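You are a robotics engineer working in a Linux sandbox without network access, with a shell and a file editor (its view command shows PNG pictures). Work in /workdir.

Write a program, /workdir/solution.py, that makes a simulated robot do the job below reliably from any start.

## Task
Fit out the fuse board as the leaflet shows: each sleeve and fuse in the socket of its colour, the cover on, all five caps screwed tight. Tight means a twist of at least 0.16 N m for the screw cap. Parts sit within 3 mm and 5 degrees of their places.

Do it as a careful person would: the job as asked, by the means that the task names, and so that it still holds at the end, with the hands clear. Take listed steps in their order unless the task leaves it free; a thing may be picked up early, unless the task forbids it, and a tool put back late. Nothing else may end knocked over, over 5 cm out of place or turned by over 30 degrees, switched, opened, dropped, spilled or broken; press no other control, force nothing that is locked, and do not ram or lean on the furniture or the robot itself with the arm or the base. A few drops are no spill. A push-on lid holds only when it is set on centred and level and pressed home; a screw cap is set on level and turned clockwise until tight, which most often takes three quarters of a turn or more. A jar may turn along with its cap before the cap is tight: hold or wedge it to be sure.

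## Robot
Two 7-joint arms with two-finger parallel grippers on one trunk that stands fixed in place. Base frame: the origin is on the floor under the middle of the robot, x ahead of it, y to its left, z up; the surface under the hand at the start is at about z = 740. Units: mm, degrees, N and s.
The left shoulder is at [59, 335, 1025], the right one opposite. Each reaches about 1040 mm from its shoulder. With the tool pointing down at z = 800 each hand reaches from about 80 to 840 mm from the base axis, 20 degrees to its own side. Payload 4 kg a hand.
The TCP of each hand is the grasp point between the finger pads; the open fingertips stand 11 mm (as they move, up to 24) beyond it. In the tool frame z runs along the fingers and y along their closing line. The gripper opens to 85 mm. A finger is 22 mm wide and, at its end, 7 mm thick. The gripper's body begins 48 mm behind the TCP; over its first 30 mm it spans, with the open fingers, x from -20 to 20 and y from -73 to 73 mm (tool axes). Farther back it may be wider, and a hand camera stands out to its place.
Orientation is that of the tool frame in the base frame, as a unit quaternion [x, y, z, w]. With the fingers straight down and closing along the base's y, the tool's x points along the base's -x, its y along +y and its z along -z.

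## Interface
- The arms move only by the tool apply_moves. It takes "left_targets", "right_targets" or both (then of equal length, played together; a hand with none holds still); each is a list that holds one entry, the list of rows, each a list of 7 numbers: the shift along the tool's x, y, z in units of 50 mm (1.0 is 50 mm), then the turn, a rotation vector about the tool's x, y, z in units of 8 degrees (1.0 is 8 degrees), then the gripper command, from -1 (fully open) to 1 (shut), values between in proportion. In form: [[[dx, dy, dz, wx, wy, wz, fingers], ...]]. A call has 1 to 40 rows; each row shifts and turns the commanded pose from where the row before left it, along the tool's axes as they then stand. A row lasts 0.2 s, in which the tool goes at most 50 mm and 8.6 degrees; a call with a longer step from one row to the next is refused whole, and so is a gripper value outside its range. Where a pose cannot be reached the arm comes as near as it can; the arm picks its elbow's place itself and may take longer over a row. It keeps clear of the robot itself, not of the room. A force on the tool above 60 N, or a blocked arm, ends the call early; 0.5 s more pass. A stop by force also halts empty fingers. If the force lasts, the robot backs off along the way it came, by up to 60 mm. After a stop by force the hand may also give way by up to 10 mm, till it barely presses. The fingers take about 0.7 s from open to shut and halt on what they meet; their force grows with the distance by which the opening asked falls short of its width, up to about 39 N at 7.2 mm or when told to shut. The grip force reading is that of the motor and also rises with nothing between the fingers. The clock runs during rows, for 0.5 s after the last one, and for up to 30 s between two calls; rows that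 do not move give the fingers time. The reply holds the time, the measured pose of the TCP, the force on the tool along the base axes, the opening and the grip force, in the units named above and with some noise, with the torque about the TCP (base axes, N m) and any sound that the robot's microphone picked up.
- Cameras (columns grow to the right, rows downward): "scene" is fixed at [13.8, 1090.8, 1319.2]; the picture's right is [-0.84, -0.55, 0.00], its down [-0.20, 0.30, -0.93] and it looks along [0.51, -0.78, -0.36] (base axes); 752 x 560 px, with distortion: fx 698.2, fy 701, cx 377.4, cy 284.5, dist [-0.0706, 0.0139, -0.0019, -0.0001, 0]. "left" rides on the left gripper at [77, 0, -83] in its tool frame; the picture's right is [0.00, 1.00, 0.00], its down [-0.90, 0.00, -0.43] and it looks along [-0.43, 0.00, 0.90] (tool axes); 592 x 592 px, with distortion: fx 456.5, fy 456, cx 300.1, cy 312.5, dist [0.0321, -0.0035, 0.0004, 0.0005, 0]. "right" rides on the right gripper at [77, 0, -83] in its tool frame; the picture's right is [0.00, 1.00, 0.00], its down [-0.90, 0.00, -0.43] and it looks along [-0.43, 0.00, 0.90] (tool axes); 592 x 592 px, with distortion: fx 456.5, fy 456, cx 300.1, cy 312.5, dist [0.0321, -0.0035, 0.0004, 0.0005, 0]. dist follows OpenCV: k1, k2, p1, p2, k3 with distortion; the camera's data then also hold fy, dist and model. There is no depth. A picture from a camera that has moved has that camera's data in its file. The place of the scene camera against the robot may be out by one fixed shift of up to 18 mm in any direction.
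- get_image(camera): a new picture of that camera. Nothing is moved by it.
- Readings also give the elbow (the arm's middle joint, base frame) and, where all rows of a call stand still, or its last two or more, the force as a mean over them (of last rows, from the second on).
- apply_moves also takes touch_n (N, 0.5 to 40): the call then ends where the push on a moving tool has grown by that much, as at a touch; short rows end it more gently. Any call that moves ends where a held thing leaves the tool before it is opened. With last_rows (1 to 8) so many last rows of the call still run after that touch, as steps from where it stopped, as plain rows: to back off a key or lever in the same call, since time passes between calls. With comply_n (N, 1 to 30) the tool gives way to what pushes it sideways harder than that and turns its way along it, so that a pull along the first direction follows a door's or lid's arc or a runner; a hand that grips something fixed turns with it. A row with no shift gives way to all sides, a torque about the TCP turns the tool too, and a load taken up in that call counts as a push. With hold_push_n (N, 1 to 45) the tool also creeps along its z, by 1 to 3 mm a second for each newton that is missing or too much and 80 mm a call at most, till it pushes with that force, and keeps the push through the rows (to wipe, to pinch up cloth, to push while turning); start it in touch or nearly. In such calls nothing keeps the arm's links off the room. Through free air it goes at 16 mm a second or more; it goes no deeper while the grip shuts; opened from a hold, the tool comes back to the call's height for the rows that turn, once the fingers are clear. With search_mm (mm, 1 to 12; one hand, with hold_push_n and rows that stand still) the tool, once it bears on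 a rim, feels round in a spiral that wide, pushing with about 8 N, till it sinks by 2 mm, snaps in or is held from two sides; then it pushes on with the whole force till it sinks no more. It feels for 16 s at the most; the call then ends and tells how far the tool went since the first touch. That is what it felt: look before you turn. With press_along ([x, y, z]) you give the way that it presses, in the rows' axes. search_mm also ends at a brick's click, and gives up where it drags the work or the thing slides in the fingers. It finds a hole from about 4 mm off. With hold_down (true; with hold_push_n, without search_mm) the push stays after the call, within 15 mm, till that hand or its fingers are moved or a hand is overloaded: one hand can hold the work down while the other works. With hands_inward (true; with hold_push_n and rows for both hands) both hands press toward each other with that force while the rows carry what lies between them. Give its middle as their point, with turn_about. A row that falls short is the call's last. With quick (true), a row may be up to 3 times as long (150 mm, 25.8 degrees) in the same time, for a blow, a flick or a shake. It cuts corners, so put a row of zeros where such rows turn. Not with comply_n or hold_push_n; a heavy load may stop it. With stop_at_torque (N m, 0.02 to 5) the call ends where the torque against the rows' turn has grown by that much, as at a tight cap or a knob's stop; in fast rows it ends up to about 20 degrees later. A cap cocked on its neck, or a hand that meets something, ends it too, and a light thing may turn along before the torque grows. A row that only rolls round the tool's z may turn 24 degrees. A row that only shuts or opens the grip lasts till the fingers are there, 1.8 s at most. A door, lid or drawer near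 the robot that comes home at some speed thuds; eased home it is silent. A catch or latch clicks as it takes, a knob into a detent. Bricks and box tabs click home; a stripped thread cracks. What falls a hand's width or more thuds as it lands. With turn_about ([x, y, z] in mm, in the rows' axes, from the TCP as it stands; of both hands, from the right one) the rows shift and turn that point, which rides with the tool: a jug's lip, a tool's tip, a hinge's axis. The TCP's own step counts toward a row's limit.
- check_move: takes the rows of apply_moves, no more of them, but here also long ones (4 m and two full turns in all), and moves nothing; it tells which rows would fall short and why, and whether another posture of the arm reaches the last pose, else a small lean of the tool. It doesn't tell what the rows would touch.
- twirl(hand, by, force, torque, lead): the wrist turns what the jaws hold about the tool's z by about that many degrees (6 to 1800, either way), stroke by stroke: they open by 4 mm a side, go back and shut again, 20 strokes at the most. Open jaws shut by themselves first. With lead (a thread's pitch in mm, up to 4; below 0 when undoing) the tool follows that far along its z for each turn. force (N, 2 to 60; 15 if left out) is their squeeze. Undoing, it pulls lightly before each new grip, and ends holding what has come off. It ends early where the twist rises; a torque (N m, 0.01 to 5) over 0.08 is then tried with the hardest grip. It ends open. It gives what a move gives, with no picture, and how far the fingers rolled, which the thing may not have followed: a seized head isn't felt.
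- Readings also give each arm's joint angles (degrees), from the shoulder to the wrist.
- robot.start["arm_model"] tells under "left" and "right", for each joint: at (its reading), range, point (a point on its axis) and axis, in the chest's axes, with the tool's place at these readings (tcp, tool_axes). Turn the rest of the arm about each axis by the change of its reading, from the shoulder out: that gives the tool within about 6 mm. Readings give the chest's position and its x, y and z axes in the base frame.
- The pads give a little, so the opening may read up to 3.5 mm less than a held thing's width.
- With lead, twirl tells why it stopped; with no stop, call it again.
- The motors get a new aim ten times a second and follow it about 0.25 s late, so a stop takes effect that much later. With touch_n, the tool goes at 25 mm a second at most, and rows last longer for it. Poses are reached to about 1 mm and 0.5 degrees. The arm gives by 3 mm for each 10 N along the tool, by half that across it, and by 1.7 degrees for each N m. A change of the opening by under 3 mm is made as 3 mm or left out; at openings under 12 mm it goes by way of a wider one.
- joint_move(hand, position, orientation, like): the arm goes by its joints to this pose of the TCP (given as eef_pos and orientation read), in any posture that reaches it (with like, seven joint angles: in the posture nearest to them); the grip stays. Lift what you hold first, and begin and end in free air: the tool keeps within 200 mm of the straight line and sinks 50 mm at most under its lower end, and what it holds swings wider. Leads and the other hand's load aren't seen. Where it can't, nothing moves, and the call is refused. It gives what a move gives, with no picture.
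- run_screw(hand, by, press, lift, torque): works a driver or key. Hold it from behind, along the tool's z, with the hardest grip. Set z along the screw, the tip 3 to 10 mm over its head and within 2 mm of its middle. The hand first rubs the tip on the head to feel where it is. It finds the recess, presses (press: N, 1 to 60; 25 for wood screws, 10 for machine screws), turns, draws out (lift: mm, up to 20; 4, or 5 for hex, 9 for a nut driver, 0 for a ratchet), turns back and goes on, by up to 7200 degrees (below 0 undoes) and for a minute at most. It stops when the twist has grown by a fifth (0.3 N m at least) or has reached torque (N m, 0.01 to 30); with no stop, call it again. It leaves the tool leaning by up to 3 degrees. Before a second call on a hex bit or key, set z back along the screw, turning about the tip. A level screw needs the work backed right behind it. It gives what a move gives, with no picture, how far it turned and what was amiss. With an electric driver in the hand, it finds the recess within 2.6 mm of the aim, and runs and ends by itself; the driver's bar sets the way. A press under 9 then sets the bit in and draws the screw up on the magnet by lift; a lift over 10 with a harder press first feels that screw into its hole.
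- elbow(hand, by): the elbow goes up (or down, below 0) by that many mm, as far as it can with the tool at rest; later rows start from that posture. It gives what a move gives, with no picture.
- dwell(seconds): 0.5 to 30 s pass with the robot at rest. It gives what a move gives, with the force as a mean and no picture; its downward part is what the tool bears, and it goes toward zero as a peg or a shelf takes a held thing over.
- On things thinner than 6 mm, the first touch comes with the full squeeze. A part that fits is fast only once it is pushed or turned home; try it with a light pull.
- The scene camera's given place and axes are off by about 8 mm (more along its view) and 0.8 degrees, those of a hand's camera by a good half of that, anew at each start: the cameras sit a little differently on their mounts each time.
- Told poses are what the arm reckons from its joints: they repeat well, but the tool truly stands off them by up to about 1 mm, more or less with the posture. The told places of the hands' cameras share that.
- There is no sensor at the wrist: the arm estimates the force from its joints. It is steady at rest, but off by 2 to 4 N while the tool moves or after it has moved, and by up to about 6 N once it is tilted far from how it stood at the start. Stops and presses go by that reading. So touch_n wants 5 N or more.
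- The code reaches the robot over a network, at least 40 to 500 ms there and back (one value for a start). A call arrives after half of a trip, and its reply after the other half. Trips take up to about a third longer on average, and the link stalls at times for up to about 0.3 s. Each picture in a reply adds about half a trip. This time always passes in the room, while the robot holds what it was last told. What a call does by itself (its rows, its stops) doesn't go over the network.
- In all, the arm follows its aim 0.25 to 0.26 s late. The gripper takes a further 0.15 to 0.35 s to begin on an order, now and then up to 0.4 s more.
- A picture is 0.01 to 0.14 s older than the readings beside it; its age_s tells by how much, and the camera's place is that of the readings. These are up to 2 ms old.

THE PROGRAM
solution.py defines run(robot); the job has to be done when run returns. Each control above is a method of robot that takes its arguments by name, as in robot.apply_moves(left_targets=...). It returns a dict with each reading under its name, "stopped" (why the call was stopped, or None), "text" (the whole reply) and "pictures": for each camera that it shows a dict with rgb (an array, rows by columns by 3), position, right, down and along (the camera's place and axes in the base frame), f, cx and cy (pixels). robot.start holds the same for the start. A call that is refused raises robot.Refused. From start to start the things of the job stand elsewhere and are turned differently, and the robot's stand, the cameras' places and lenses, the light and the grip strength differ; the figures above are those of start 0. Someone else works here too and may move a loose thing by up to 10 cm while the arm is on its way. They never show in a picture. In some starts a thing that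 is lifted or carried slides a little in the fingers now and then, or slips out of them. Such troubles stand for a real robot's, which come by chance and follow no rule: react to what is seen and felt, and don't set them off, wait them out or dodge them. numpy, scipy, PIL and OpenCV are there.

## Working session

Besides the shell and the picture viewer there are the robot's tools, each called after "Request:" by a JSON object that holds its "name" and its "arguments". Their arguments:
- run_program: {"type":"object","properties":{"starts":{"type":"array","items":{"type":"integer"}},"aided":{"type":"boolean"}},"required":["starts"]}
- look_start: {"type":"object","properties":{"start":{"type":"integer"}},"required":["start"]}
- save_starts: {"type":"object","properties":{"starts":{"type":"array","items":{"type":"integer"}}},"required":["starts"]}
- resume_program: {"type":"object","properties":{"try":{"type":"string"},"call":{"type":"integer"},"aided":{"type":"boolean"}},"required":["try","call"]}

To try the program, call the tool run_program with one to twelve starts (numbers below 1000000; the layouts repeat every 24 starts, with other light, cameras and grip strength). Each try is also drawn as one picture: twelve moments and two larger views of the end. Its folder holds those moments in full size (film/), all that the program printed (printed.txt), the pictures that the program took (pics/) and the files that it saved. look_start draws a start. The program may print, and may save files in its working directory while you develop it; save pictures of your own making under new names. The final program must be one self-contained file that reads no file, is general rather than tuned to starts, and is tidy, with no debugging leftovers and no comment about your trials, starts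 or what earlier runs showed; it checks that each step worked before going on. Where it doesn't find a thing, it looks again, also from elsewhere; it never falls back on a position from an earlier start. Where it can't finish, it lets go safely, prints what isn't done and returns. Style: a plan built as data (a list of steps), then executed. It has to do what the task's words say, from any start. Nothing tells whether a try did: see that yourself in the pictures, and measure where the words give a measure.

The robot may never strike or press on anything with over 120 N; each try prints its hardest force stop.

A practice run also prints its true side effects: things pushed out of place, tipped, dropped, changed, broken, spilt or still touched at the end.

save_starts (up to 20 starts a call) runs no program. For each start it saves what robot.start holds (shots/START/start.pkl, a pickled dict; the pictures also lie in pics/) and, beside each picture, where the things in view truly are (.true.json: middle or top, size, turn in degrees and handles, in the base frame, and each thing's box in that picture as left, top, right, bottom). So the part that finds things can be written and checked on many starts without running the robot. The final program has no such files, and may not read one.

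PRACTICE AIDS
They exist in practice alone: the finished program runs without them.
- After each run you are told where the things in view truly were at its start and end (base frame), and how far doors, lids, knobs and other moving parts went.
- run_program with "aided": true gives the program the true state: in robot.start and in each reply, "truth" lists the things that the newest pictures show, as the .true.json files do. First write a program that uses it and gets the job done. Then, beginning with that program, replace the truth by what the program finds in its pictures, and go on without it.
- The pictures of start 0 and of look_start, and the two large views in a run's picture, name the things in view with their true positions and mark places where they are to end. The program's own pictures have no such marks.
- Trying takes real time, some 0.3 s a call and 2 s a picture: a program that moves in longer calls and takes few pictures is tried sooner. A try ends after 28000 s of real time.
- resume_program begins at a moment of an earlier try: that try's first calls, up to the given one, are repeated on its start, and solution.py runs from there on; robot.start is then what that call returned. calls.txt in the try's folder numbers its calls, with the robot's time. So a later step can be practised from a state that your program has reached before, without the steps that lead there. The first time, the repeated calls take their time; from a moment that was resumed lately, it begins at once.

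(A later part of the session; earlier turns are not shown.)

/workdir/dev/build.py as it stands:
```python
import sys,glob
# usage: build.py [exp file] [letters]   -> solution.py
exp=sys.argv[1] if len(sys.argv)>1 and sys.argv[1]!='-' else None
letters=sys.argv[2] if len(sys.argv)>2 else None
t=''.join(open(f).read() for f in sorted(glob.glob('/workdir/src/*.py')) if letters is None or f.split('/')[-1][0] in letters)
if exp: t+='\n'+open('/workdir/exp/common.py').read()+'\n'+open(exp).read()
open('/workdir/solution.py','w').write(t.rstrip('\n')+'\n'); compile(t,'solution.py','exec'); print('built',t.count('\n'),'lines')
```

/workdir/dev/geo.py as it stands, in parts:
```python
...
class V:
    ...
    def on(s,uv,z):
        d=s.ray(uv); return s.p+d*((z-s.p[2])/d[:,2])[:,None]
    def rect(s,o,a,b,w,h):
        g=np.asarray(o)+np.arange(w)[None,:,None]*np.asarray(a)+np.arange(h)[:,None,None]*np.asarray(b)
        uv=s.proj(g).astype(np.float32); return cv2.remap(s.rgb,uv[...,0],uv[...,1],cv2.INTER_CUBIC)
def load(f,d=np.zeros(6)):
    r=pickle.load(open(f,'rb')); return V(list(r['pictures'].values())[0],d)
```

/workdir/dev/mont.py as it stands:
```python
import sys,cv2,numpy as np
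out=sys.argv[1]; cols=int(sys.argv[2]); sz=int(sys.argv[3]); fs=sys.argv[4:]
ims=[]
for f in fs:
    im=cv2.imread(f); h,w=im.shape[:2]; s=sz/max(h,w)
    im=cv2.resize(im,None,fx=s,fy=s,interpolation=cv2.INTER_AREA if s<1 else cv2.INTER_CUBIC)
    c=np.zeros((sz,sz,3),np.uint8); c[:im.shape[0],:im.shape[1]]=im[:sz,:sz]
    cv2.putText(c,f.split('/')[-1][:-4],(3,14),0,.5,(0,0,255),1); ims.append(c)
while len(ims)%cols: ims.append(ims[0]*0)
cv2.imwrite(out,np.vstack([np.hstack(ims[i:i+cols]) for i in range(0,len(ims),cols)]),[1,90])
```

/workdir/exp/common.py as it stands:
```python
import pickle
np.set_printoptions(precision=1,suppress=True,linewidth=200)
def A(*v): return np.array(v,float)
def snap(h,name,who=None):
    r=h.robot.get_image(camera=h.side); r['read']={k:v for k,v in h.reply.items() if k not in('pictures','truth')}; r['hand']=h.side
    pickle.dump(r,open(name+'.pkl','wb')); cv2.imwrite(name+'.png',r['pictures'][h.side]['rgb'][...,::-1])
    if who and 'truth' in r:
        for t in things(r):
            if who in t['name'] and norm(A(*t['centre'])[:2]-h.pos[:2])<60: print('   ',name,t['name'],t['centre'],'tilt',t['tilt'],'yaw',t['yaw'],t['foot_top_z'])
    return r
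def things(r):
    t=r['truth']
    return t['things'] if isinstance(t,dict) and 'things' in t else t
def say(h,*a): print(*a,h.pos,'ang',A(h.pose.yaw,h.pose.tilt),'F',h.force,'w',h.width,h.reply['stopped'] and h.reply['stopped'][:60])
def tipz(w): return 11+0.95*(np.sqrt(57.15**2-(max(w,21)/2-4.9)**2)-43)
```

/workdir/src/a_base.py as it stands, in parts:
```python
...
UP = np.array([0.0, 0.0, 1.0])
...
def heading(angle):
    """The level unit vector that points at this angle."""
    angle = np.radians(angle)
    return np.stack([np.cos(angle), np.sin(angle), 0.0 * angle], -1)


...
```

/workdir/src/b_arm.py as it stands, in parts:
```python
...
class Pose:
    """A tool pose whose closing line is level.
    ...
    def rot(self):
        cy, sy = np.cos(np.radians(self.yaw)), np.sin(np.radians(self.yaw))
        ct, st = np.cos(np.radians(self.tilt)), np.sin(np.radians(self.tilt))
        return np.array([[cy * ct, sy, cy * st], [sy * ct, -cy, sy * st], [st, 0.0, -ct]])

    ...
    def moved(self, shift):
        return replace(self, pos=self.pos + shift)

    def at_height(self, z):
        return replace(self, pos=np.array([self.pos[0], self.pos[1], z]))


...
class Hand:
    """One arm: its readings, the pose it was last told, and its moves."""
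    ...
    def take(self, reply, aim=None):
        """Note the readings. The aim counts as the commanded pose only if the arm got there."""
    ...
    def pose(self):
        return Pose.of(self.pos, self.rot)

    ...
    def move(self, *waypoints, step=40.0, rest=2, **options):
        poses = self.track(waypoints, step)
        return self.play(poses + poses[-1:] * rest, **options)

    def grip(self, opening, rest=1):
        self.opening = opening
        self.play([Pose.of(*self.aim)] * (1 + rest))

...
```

View /workdir/view/m.jpg

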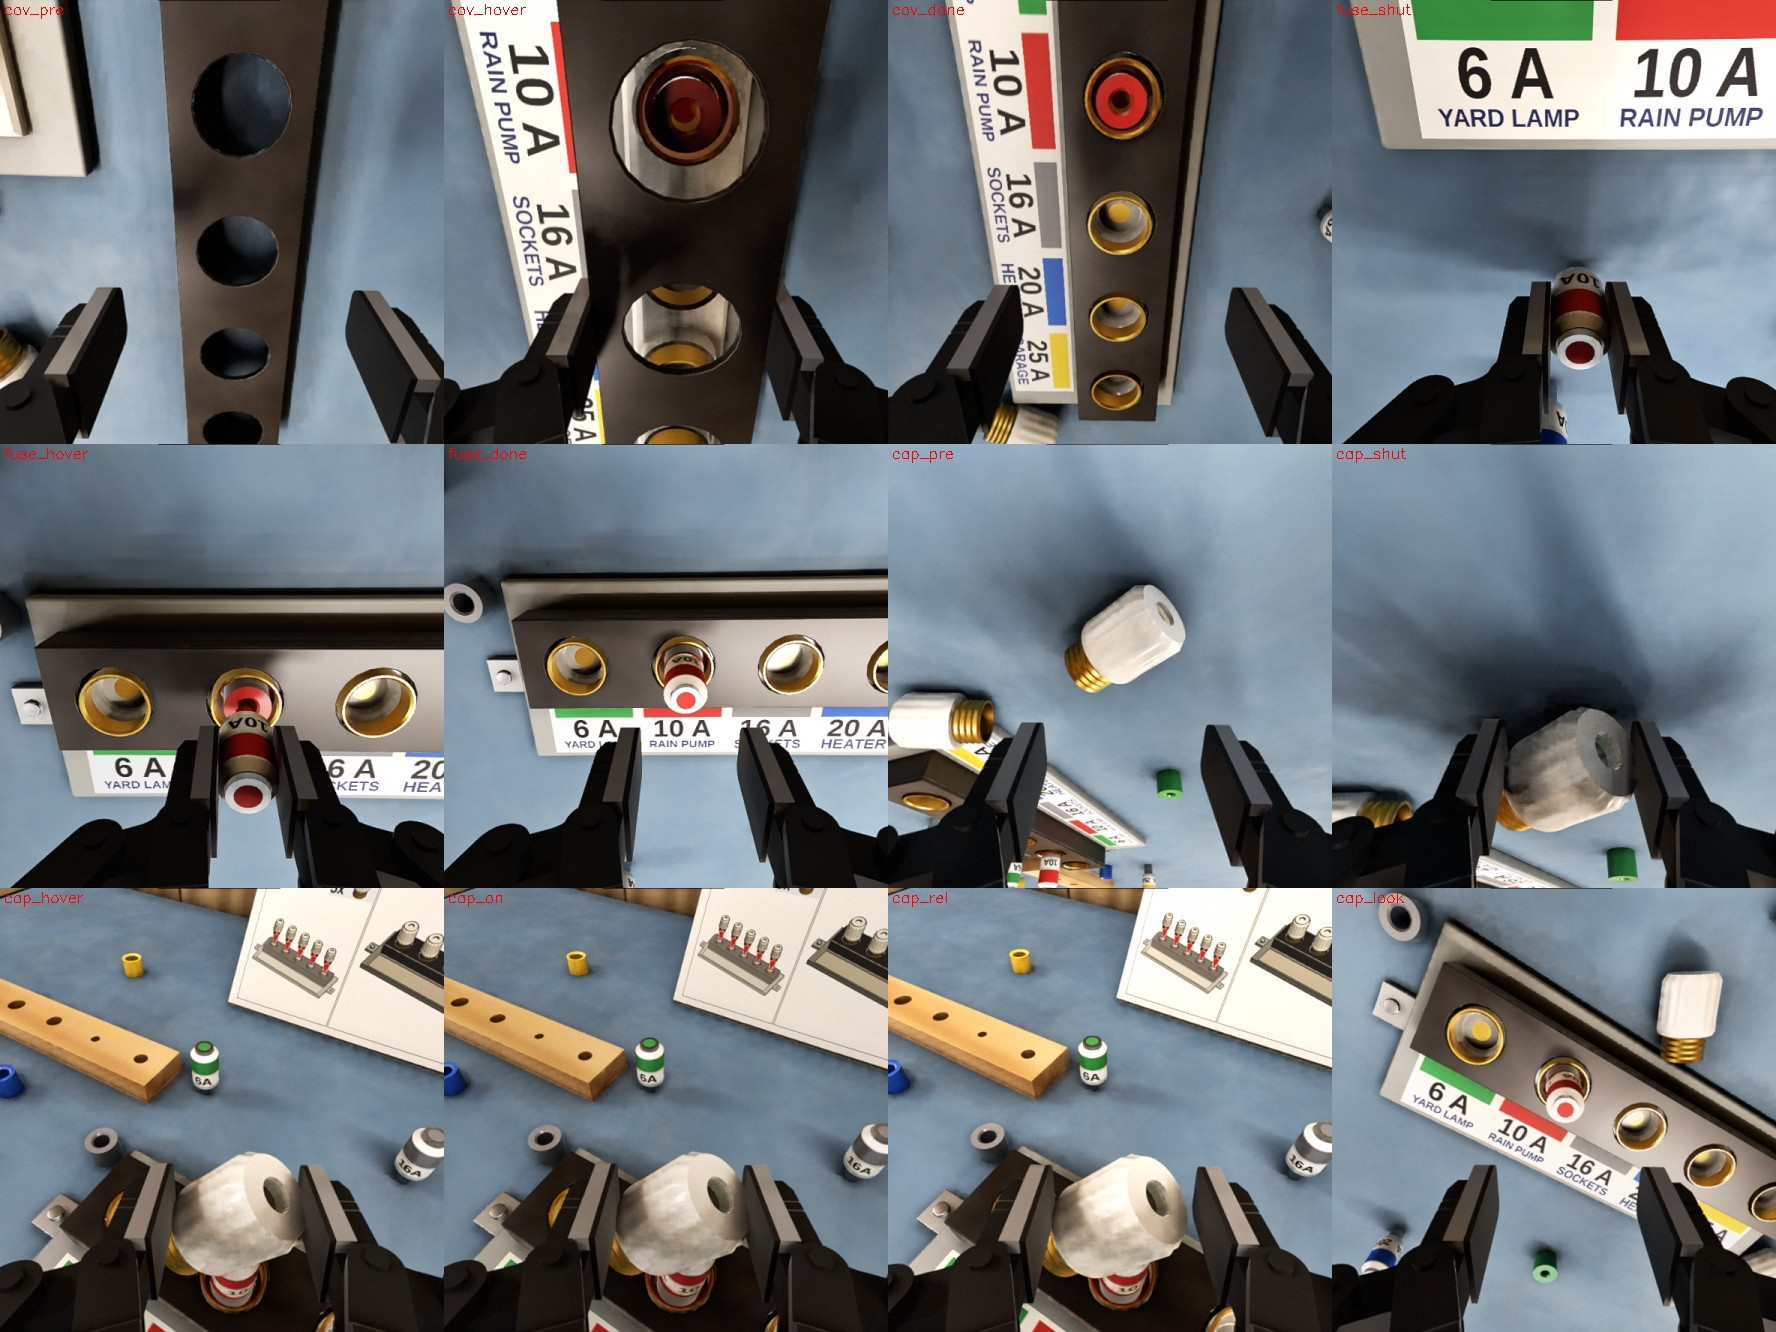

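```bash
cd /workdir && d=runs/009_start0; grep -n get_image $d/calls.txt | tr '\n' ';'; sed -n 50,60p $d/calls.txt; python3 - <<'E'
import sys; sys.path.insert(0,'dev')
from geo import *
v=load('runs/009_start0/cap_pre.pkl',np.array([-3.41,1.49,5.8,-0.09,-0.22,-0.66]))
im=v.rect([490,-193,757],[0,-.2,0],[-.2,0,0],400,400); cv2.imwrite('view/m.png',im[...,::-1])
s=592/444
p=v.on([[(1085-888)*s,(672-444)*s],[(1164-888)*s,(610-444)*s]],757); print(p,np.degrees(np.arctan2(*(p[1]-p[0])[1::-1])))
E
```

```text
11:11 37.0 s get_image;14:14 42.0 s get_image;17:17 47.5 s get_image;19:19 52.7 s get_image;22:22 55.8 s get_image;25:25 64.5 s get_image;28:28 69.3 s get_image;30:30 72.6 s get_image;51:51 112.8 s get_image;54:54 116.4 s get_image;57:57 125.9 s get_image;60:60 131.1 s get_image;65:65 143.0 s get_image;67:67 145.3 s get_image;69:69 147.3 s get_image;72:72 152.9 s get_image;50 112.6 s apply_moves
51 112.8 s get_image
52 114.6 s apply_moves
53 116.2 s apply_moves
54 116.4 s get_image
55 120.7 s apply_moves
56 125.7 s apply_moves
57 125.9 s get_image
58 128.6 s apply_moves
59 130.9 s apply_moves
60 131.1 s get_image
[[ 476.13 -221.54  757.  ]
 [ 427.51 -244.14  757.  ]] -155.06679504543078
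```

```bash
cd /workdir && cat > exp/e3.py <<'E'
def J(h): print('   joints',A(*h.reply[h.side+'_joint angles']))
def run(robot):
    R=Hand(robot,'right'); L=Hand(robot,'left'); S=A(648.5,30.6,0)
    h=L; h.opening=0
    h.move(h.pose.moved(-UP*12),step=1,touch_n=25,rest=0); h.grip(0,3); say(h,'pushed'); snap(h,'fuse_push','ten')
    h.move(h.pose.moved(UP*5),step=2)
    h.grip(35); h.move(h.pose.moved(UP*60)); snap(h,'fuse_done','ten'); h.move(Pose(A(350,500,1040),0,25))
    h=R; h.opening=55; a=heading(205.); G=A(450,-233,757)+8*a; g=11
    P=Pose(G,205,-25); P=P.moved(-g*P.rot[:,2])
    h.move(P.at_height(900),P.at_height(830)); J(h); snap(h,'cap_pre','cap'); h.move(P,step=10); h.grip(0); say(h,'cap shut'); snap(h,'cap_shut','cap')
    Q=Pose(S+[0,0,776+33],30,65); Q=Q.moved(-g*Q.rot[:,2])
    h.move(P.at_height(930)); h.move(replace(P.at_height(930),yaw=15,tilt=0)); h.move(Q.at_height(930)); h.move(Q.moved(UP*42)); say(h,'cap hover'); snap(h,'cap_hover','cap')
    h.move(Q.moved(-UP*10),step=2,touch_n=6,rest=0); say(h,'cap on'); print('bottom',h.pos[2]-Q.pos[2]+776); snap(h,'cap_on','cap')
    h.grip(50); snap(h,'cap_rel','cap'); h.move(h.pose.moved(UP*100)); h.move(Pose(S+[0,0,900],30)); J(h); snap(h,'cap_look','cap')
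    h.move(Pose(S+[0,0,824-22+23.2],30),step=10); say(h,'ready')
    for i in range(3):
        r=robot.twirl(hand='right',by=180,force=15,torque=0.25,lead=3.6); h.take(r); print(r['text'].split('chest axes')[1][60:]); say(h,'twirl',r['time']); snap(h,f'tw{i}','cap')
E
python3 dev/build.py exp/e3.py ab
```

```text
built 205 lines
```

Request:
{"name": "resume_program", "arguments": {"try": "009_start0", "call": 50, "aided": true}}

```text
start 0: the program ran to its end; ended at 229 s after 32 calls; force stops 0; side effects: none; picture: runs/010_start0/film.png
truly, at the start (base frame, mm): fuse cover middle [759.0, -223.0, 752.0], turned -89.0 degrees; green gauge sleeve middle [481.0, -51.0, 749.0], turned 137.0 degrees; six amp fuse middle [771.0, 126.0, 765.0], turned 173.0 degrees; red gauge sleeve middle [574.0, 411.0, 749.0], turned -102.0 degrees; ten amp fuse middle [515.0, 66.0, 765.0], turned -32.0 degrees; grey gauge sleeve middle [681.0, 154.0, 749.0], turned 119.0 degrees; sixteen amp fuse middle [772.0, -35.0, 765.0], turned 137.0 degrees; blue gauge sleeve middle [690.0, 270.0, 749.0], turned -72.0 degrees; twenty amp fuse middle [443.0, 80.0, 765.0], turned -103.0 degrees; yellow gauge sleeve middle [898.0, 311.0, 749.0], turned 99.0 degrees; twenty-five amp fuse middle [618.0, 286.0, 765.0], turned -104.0 degrees; screw cap middle [567.0, -400.0, 757.0], turned -168.0 degrees; screw cap middle [450.0, -233.0, 757.0], turned 156.0 degrees; screw cap middle [636.0, -310.0, 757.0], turned -111.0 degrees; screw cap middle [575.0, -214.0, 757.0], turned -71.0 degrees; screw cap middle [757.0, -502.0, 757.0], turned -119.0 degrees
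truly, at the end (base frame, mm): fuse cover middle [649.0, -29.0, 762.0], turned -90.0 degrees; green gauge sleeve middle [481.0, -51.0, 749.0], turned 137.0 degrees; six amp fuse middle [771.0, 126.0, 765.0], turned 173.0 degrees; red gauge sleeve middle [648.0, 30.0, 766.0], turned -104.0 degrees; ten amp fuse middle [647.0, 30.0, 786.0], turned -33.0 degrees; grey gauge sleeve middle [681.0, 154.0, 749.0], turned 119.0 degrees; sixteen amp fuse middle [772.0, -35.0, 765.0], turned 137.0 degrees; blue gauge sleeve middle [690.0, 270.0, 749.0], turned -72.0 degrees; twenty amp fuse middle [443.0, 80.0, 765.0], turned -103.0 degrees; yellow gauge sleeve middle [898.0, 311.0, 749.0], turned 99.0 degrees; twenty-five amp fuse middle [618.0, 286.0, 765.0], turned -104.0 degrees; screw cap middle [567.0, -400.0, 757.0], turned -168.0 degrees; screw cap middle [648.0, 30.0, 796.0], turned 28.0 degrees; screw cap middle [636.0, -310.0, 757.0], turned -111.0 degrees; screw cap middle [575.0, -214.0, 757.0], turned -71.0 degrees; fuse holder middle [760.0, 285.0, 751.0], turned -90.0 degrees
pushed [649.7  30.2 811.6] ang [-0.3 -0. ] F [-3.9  0.1 16.4] w 20.9 None
    fuse_push ten amp fuse [648.0, 30.0, 786.0] tilt 0 yaw -33.0 [761.0, 811.0]
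    fuse_done ten amp fuse [648.0, 30.0, 786.0] tilt 0 yaw -33.0 [761.0, 811.0]
   joints [ -14.1   26.9  -28.   138.2  -39.2   -8.4 -123.6]
    cap_pre screw cap [450.0, -233.0, 757.0] tilt 90 yaw 156.0 [740.0, 774.0]
cap shut [ 437.7 -238.1  766.6] ang [-154.9  -24.9] F [ 1.8 -0.8  0.2] w 34.3 None
    cap_shut screw cap [450.0, -232.0, 757.0] tilt 90 yaw -65.0 [740.0, 775.0]
cap hover [638.5  26.3 855.6] ang [29.9 64.9] F [ 3.9 -1.4 -2. ] w 34.1 None
    cap_hover screw cap [647.0, 31.0, 842.0] tilt 0 yaw -151.0 [817.0, 867.0]
cap on [640.   25.2 814.6] ang [29.8 65. ] F [ 5.3 -3.5  0.6] w 34.1 stopped in row 23 (right hand): the force on the tool change
bottom 776.9511991208524
    cap_on screw cap [648.0, 30.0, 801.0] tilt 0 yaw -152.0 [776.0, 826.0]
    cap_rel screw cap [648.0, 30.0, 801.0] tilt 0 yaw -152.0 [776.0, 826.0]
   joints [29.7 63.1 -8.3 28.4  7.5 88.6 -3.3]
    cap_look screw cap [648.0, 30.0, 801.0] tilt 0 yaw -152.0 [776.0, 826.0]
ready [646.8  30.5 825.4] ang [30.3  0.1] F [-1.2  0.7  0.3] w 49.9 None
s rolled: 180.0
strokes: 3
twirl 187.4 [648.2  30.2 824.8] ang [30.1  0.1] F [ 0.9  1.6 -1.8] w 51.3 None
    tw0 screw cap [648.0, 30.0, 799.0] tilt 0 yaw 28.0 [774.0, 824.0]
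s rolled: 180.0
strokes: 3
twirl 207.5 [648.3  30.3 823.3] ang [30.1 -0. ] F [-1.9  0.5 -1.6] w 51.3 None
    tw1 screw cap [648.0, 30.0, 798.0] tilt 0 yaw -152.0 [772.0, 823.0]
s rolled: 180.0
strokes: 3
twirl 228.2 [648.7  30.5 821.5] ang [29.8  0.3] F [-0.7  1.1 -1.1] w 51.3 None
    tw2 screw cap [648.0, 30.0, 796.0] tilt 0 yaw 28.0 [771.0, 821.0]
```

```bash
cd /workdir && tail -8 runs/010_start0/calls.txt; cat > exp/e4.py <<'E'
def run(robot):
    h=Hand(robot,'right')
    for i in range(4):
        r=robot.twirl(hand='right',by=240,force=15,torque=0.25,lead=3.6); h.take(r); print({k:v for k,v in r.items() if not k.startswith(('left','right','chest','truth','text','pictures'))},r['right_torque']); print('TEXT',r['text'].split('\n')[-4:]); say(h,'twirl'); snap(h,f'tw{i}','cap')
        if r['stopped']: break
E
python3 dev/build.py exp/e4.py ab;  d=runs/010_start0; python3 dev/mont.py view/m.jpg 3 500 $d/{cap_pre,cap_shut,cap_hover,cap_on,cap_look,tw2}.png
```

```text
75 164.8 s get_image
76 167.7 s apply_moves
77 187.4 s twirl
78 187.6 s get_image
79 207.5 s twirl
80 207.8 s get_image
81 228.2 s twirl
82 228.5 s get_image
built 193 lines
```

View /workdir/view/m.jpg

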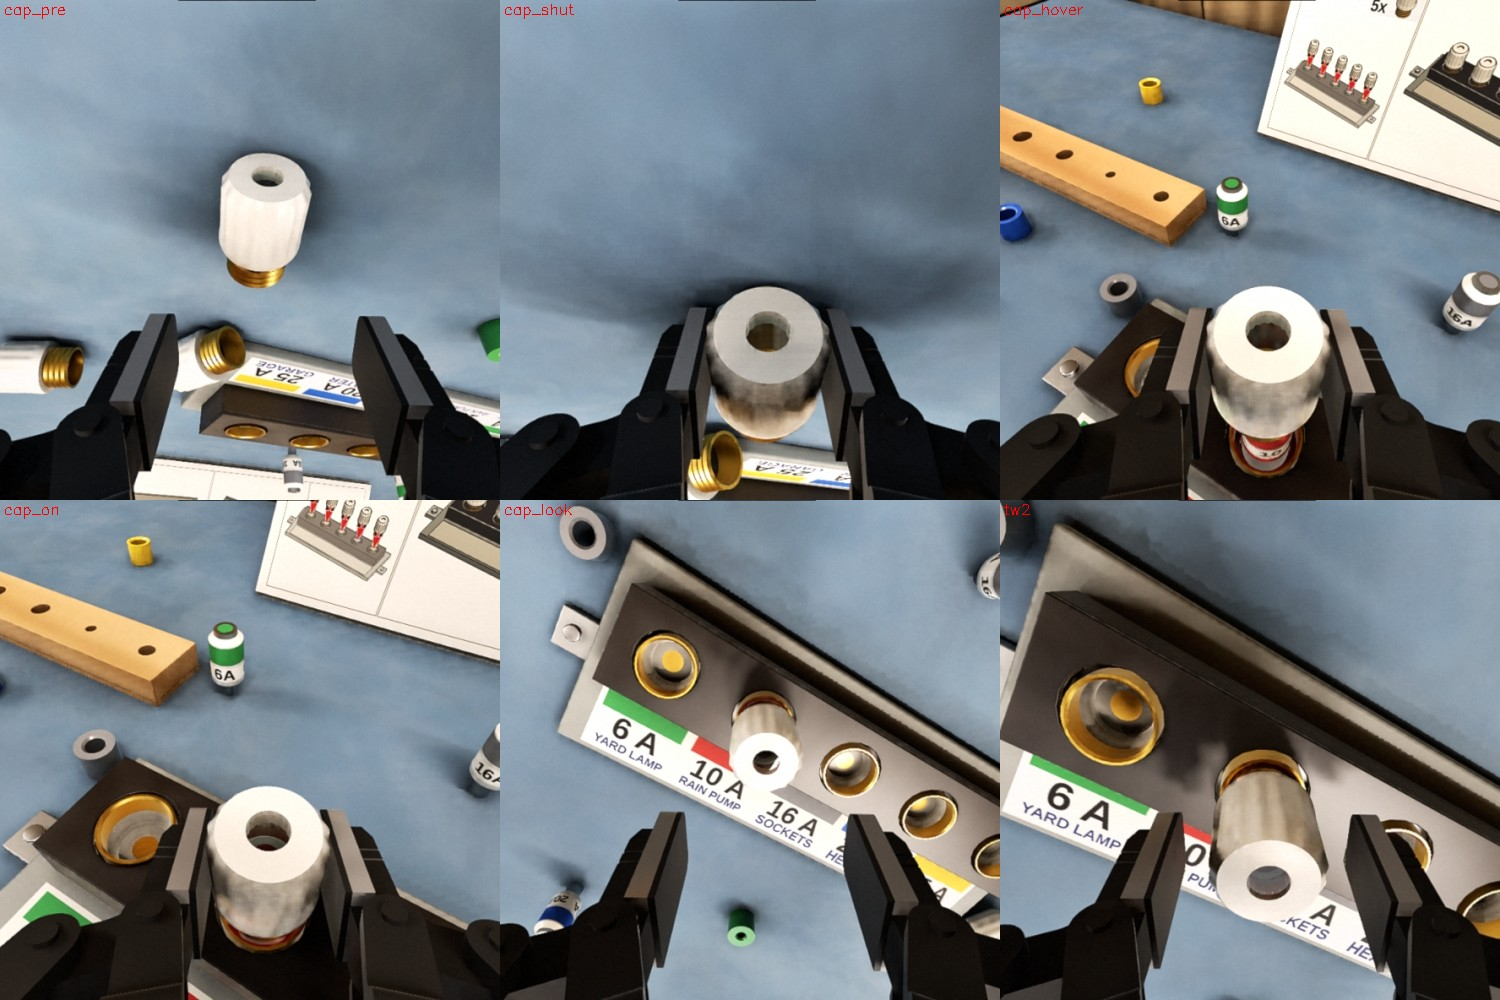

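Request:
{"name": "resume_program", "arguments": {"try": "010_start0", "call": 81, "aided": true}}

```text
start 0: the program ran to its end; ended at 276 s after 4 calls; force stops 0; side effects: none; picture: runs/011_start0/film.png
truly, at the start (base frame, mm): fuse cover middle [759.0, -223.0, 752.0], turned -89.0 degrees; green gauge sleeve middle [481.0, -51.0, 749.0], turned 137.0 degrees; six amp fuse middle [771.0, 126.0, 765.0], turned 173.0 degrees; red gauge sleeve middle [574.0, 411.0, 749.0], turned -102.0 degrees; ten amp fuse middle [515.0, 66.0, 765.0], turned -32.0 degrees; grey gauge sleeve middle [681.0, 154.0, 749.0], turned 119.0 degrees; sixteen amp fuse middle [772.0, -35.0, 765.0], turned 137.0 degrees; blue gauge sleeve middle [690.0, 270.0, 749.0], turned -72.0 degrees; twenty amp fuse middle [443.0, 80.0, 765.0], turned -103.0 degrees; yellow gauge sleeve middle [898.0, 311.0, 749.0], turned 99.0 degrees; twenty-five amp fuse middle [618.0, 286.0, 765.0], turned -104.0 degrees; screw cap middle [567.0, -400.0, 757.0], turned -168.0 degrees; screw cap middle [450.0, -233.0, 757.0], turned 156.0 degrees; screw cap middle [636.0, -310.0, 757.0], turned -111.0 degrees; screw cap middle [575.0, -214.0, 757.0], turned -71.0 degrees; screw cap middle [757.0, -502.0, 757.0], turned -119.0 degrees
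truly, at the end (base frame, mm): fuse cover middle [649.0, -29.0, 762.0], turned -90.0 degrees; green gauge sleeve middle [481.0, -51.0, 749.0], turned 137.0 degrees; six amp fuse middle [771.0, 126.0, 765.0], turned 173.0 degrees; red gauge sleeve middle [648.0, 30.0, 766.0], turned -104.0 degrees; ten amp fuse middle [647.0, 30.0, 786.0], turned -33.0 degrees; grey gauge sleeve middle [681.0, 154.0, 749.0], turned 119.0 degrees; sixteen amp fuse middle [772.0, -35.0, 765.0], turned 137.0 degrees; blue gauge sleeve middle [690.0, 270.0, 749.0], turned -72.0 degrees; twenty amp fuse middle [443.0, 80.0, 765.0], turned -103.0 degrees; yellow gauge sleeve middle [898.0, 311.0, 749.0], turned 99.0 degrees; twenty-five amp fuse middle [618.0, 286.0, 765.0], turned -104.0 degrees; screw cap middle [567.0, -400.0, 757.0], turned -168.0 degrees; screw cap middle [648.0, 30.0, 792.0], turned 33.0 degrees; screw cap middle [636.0, -310.0, 757.0], turned -111.0 degrees; screw cap middle [575.0, -214.0, 757.0], turned -71.0 degrees; fuse holder middle [760.0, 285.0, 751.0], turned -90.0 degrees
{'stopped': None, 'time': 249.4, 'fingers rolled': 240.0, 'strokes': 3} [-0.13, -0.31, -0.07]
TEXT ['chest position: [-0.0, -0.1, 1024.9]', 'chest axes: [[1.0, 0.0, 0.0], [0.0, 1.0, 0.0], [0.0, 0.0, 1.0]]', 'fingers rolled: 240.0', 'strokes: 3']
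twirl [648.   30.7 818.9] ang [-30.4   1.8] F [-1.9  0.8 -0.5] w 51.3 None
    tw0 screw cap [648.0, 30.0, 793.0] tilt 0 yaw 147.0 [768.0, 818.0]
{'stopped': 'the twist at the wrist rose to the torque asked for', 'time': 275.9, 'fingers rolled': 111.0, 'strokes': 4} [-0.26, -0.17, -0.2]
TEXT ['chest axes: [[1.0, 0.0, 0.0], [0.0, 1.0, 0.0], [0.0, 0.0, 1.0]]', 'fingers rolled: 111.0', 'strokes: 4', 'stopped: the twist at the wrist rose to the torque asked for']
twirl [648.3  31.  817.7] ang [36. -0.] F [-1.4  1.5 -1. ] w 51.7 the twist at the wrist rose to the torque asked for
    tw1 screw cap [648.0, 30.0, 792.0] tilt 0 yaw 33.0 [767.0, 817.0]
```

```bash
cd /workdir && tail -3 runs/011_start0/calls.txt; cat > exp/e5.py <<'E'
def run(robot):
    h=Hand(robot,'right')
    for tq in (0.16,0.25,0.25,0.35,0.5,0.7,1.0,1.5):
        r=robot.twirl(hand='right',by=60,force=15,torque=tq,lead=3.6); h.take(r); print(tq,{k:v for k,v in r.items() if not k.startswith(('left','right','chest','truth','text','pictures'))},r['right_torque']); snap(h,f'tw','cap')
E
python3 dev/build.py exp/e5.py ab
```

```text
83 249.7 s get_image
84 275.9 s twirl
85 276.1 s get_image
built 192 lines
```

Request:
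{"name": "resume_program", "arguments": {"try": "011_start0", "call": 84, "aided": true}}

```text
start 0: the program ran to its end; ended at 372 s after 16 calls; force stops 0; side effects: none; picture: runs/012_start0/film.png
truly, at the start (base frame, mm): fuse cover middle [759.0, -223.0, 752.0], turned -89.0 degrees; green gauge sleeve middle [481.0, -51.0, 749.0], turned 137.0 degrees; six amp fuse middle [771.0, 126.0, 765.0], turned 173.0 degrees; red gauge sleeve middle [574.0, 411.0, 749.0], turned -102.0 degrees; ten amp fuse middle [515.0, 66.0, 765.0], turned -32.0 degrees; grey gauge sleeve middle [681.0, 154.0, 749.0], turned 119.0 degrees; sixteen amp fuse middle [772.0, -35.0, 765.0], turned 137.0 degrees; blue gauge sleeve middle [690.0, 270.0, 749.0], turned -72.0 degrees; twenty amp fuse middle [443.0, 80.0, 765.0], turned -103.0 degrees; yellow gauge sleeve middle [898.0, 311.0, 749.0], turned 99.0 degrees; twenty-five amp fuse middle [618.0, 286.0, 765.0], turned -104.0 degrees; screw cap middle [567.0, -400.0, 757.0], turned -168.0 degrees; screw cap middle [450.0, -233.0, 757.0], turned 156.0 degrees; screw cap middle [636.0, -310.0, 757.0], turned -111.0 degrees; screw cap middle [575.0, -214.0, 757.0], turned -71.0 degrees; screw cap middle [757.0, -502.0, 757.0], turned -119.0 degrees
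truly, at the end (base frame, mm): fuse cover middle [649.0, -29.0, 762.0], turned -90.0 degrees; green gauge sleeve middle [481.0, -51.0, 749.0], turned 137.0 degrees; six amp fuse middle [771.0, 126.0, 765.0], turned 173.0 degrees; ten amp fuse middle [647.0, 30.0, 786.0], turned -33.0 degrees; grey gauge sleeve middle [681.0, 154.0, 749.0], turned 119.0 degrees; sixteen amp fuse middle [772.0, -35.0, 765.0], turned 137.0 degrees; blue gauge sleeve middle [690.0, 270.0, 749.0], turned -72.0 degrees; twenty amp fuse middle [443.0, 80.0, 765.0], turned -103.0 degrees; yellow gauge sleeve middle [898.0, 311.0, 749.0], turned 99.0 degrees; twenty-five amp fuse middle [618.0, 286.0, 765.0], turned -104.0 degrees; screw cap middle [567.0, -400.0, 757.0], turned -168.0 degrees; screw cap middle [648.0, 30.0, 792.0], turned 28.0 degrees; screw cap middle [636.0, -310.0, 757.0], turned -111.0 degrees; screw cap middle [575.0, -214.0, 757.0], turned -71.0 degrees; fuse holder middle [760.0, 285.0, 751.0], turned -90.0 degrees; leaflet middle [991.0, -32.0, 873.0], turned -90.0 degrees
0.16 {'stopped': 'the twist at the wrist rose to the torque asked for', 'time': 288.0, 'fingers rolled': 0.0, 'strokes': 2} [-0.38, -0.1, -0.18]
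    tw screw cap [648.0, 30.0, 792.0] tilt 0 yaw 31.0 [767.0, 817.0]
0.25 {'stopped': 'the twist at the wrist rose to the torque asked for', 'time': 301.0, 'fingers rolled': 2.0, 'strokes': 2} [-0.17, 0.0, -0.11]
    tw screw cap [648.0, 30.0, 792.0] tilt 0 yaw 30.0 [767.0, 817.0]
0.25 {'stopped': 'the twist at the wrist rose to the torque asked for', 'time': 313.9, 'fingers rolled': 2.0, 'strokes': 2} [0.08, 0.09, -0.17]
    tw screw cap [648.0, 30.0, 792.0] tilt 0 yaw 31.0 [767.0, 817.0]
0.35 {'stopped': 'the twist at the wrist rose to the torque asked for', 'time': 327.5, 'fingers rolled': 2.0, 'strokes': 2} [-0.11, -0.18, -0.15]
    tw screw cap [648.0, 30.0, 792.0] tilt 0 yaw 28.0 [767.0, 817.0]
0.5 {'stopped': 'the twist at the wrist rose to the torque asked for', 'time': 340.2, 'fingers rolled': 1.0, 'strokes': 2} [-0.1, 0.0, -0.07]
    tw screw cap [648.0, 30.0, 792.0] tilt 0 yaw 29.0 [767.0, 817.0]
0.7 {'stopped': 'the twist at the wrist rose to the torque asked for', 'time': 355.3, 'fingers rolled': 28.0, 'strokes': 2} [-0.13, -0.21, -0.1]
    tw screw cap [648.0, 30.0, 792.0] tilt 0 yaw 28.0 [767.0, 817.0]
1.0 {'stopped': None, 'time': 363.7, 'fingers rolled': 60.0, 'strokes': 1} [-0.16, 0.2, -0.08]
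    tw screw cap [648.0, 30.0, 792.0] tilt 0 yaw 28.0 [767.0, 817.0]
1.5 {'stopped': None, 'time': 371.6, 'fingers rolled': 60.0, 'strokes': 1} [-0.19, -0.12, -0.07]
    tw screw cap [648.0, 30.0, 792.0] tilt 0 yaw 28.0 [767.0, 817.0]
```

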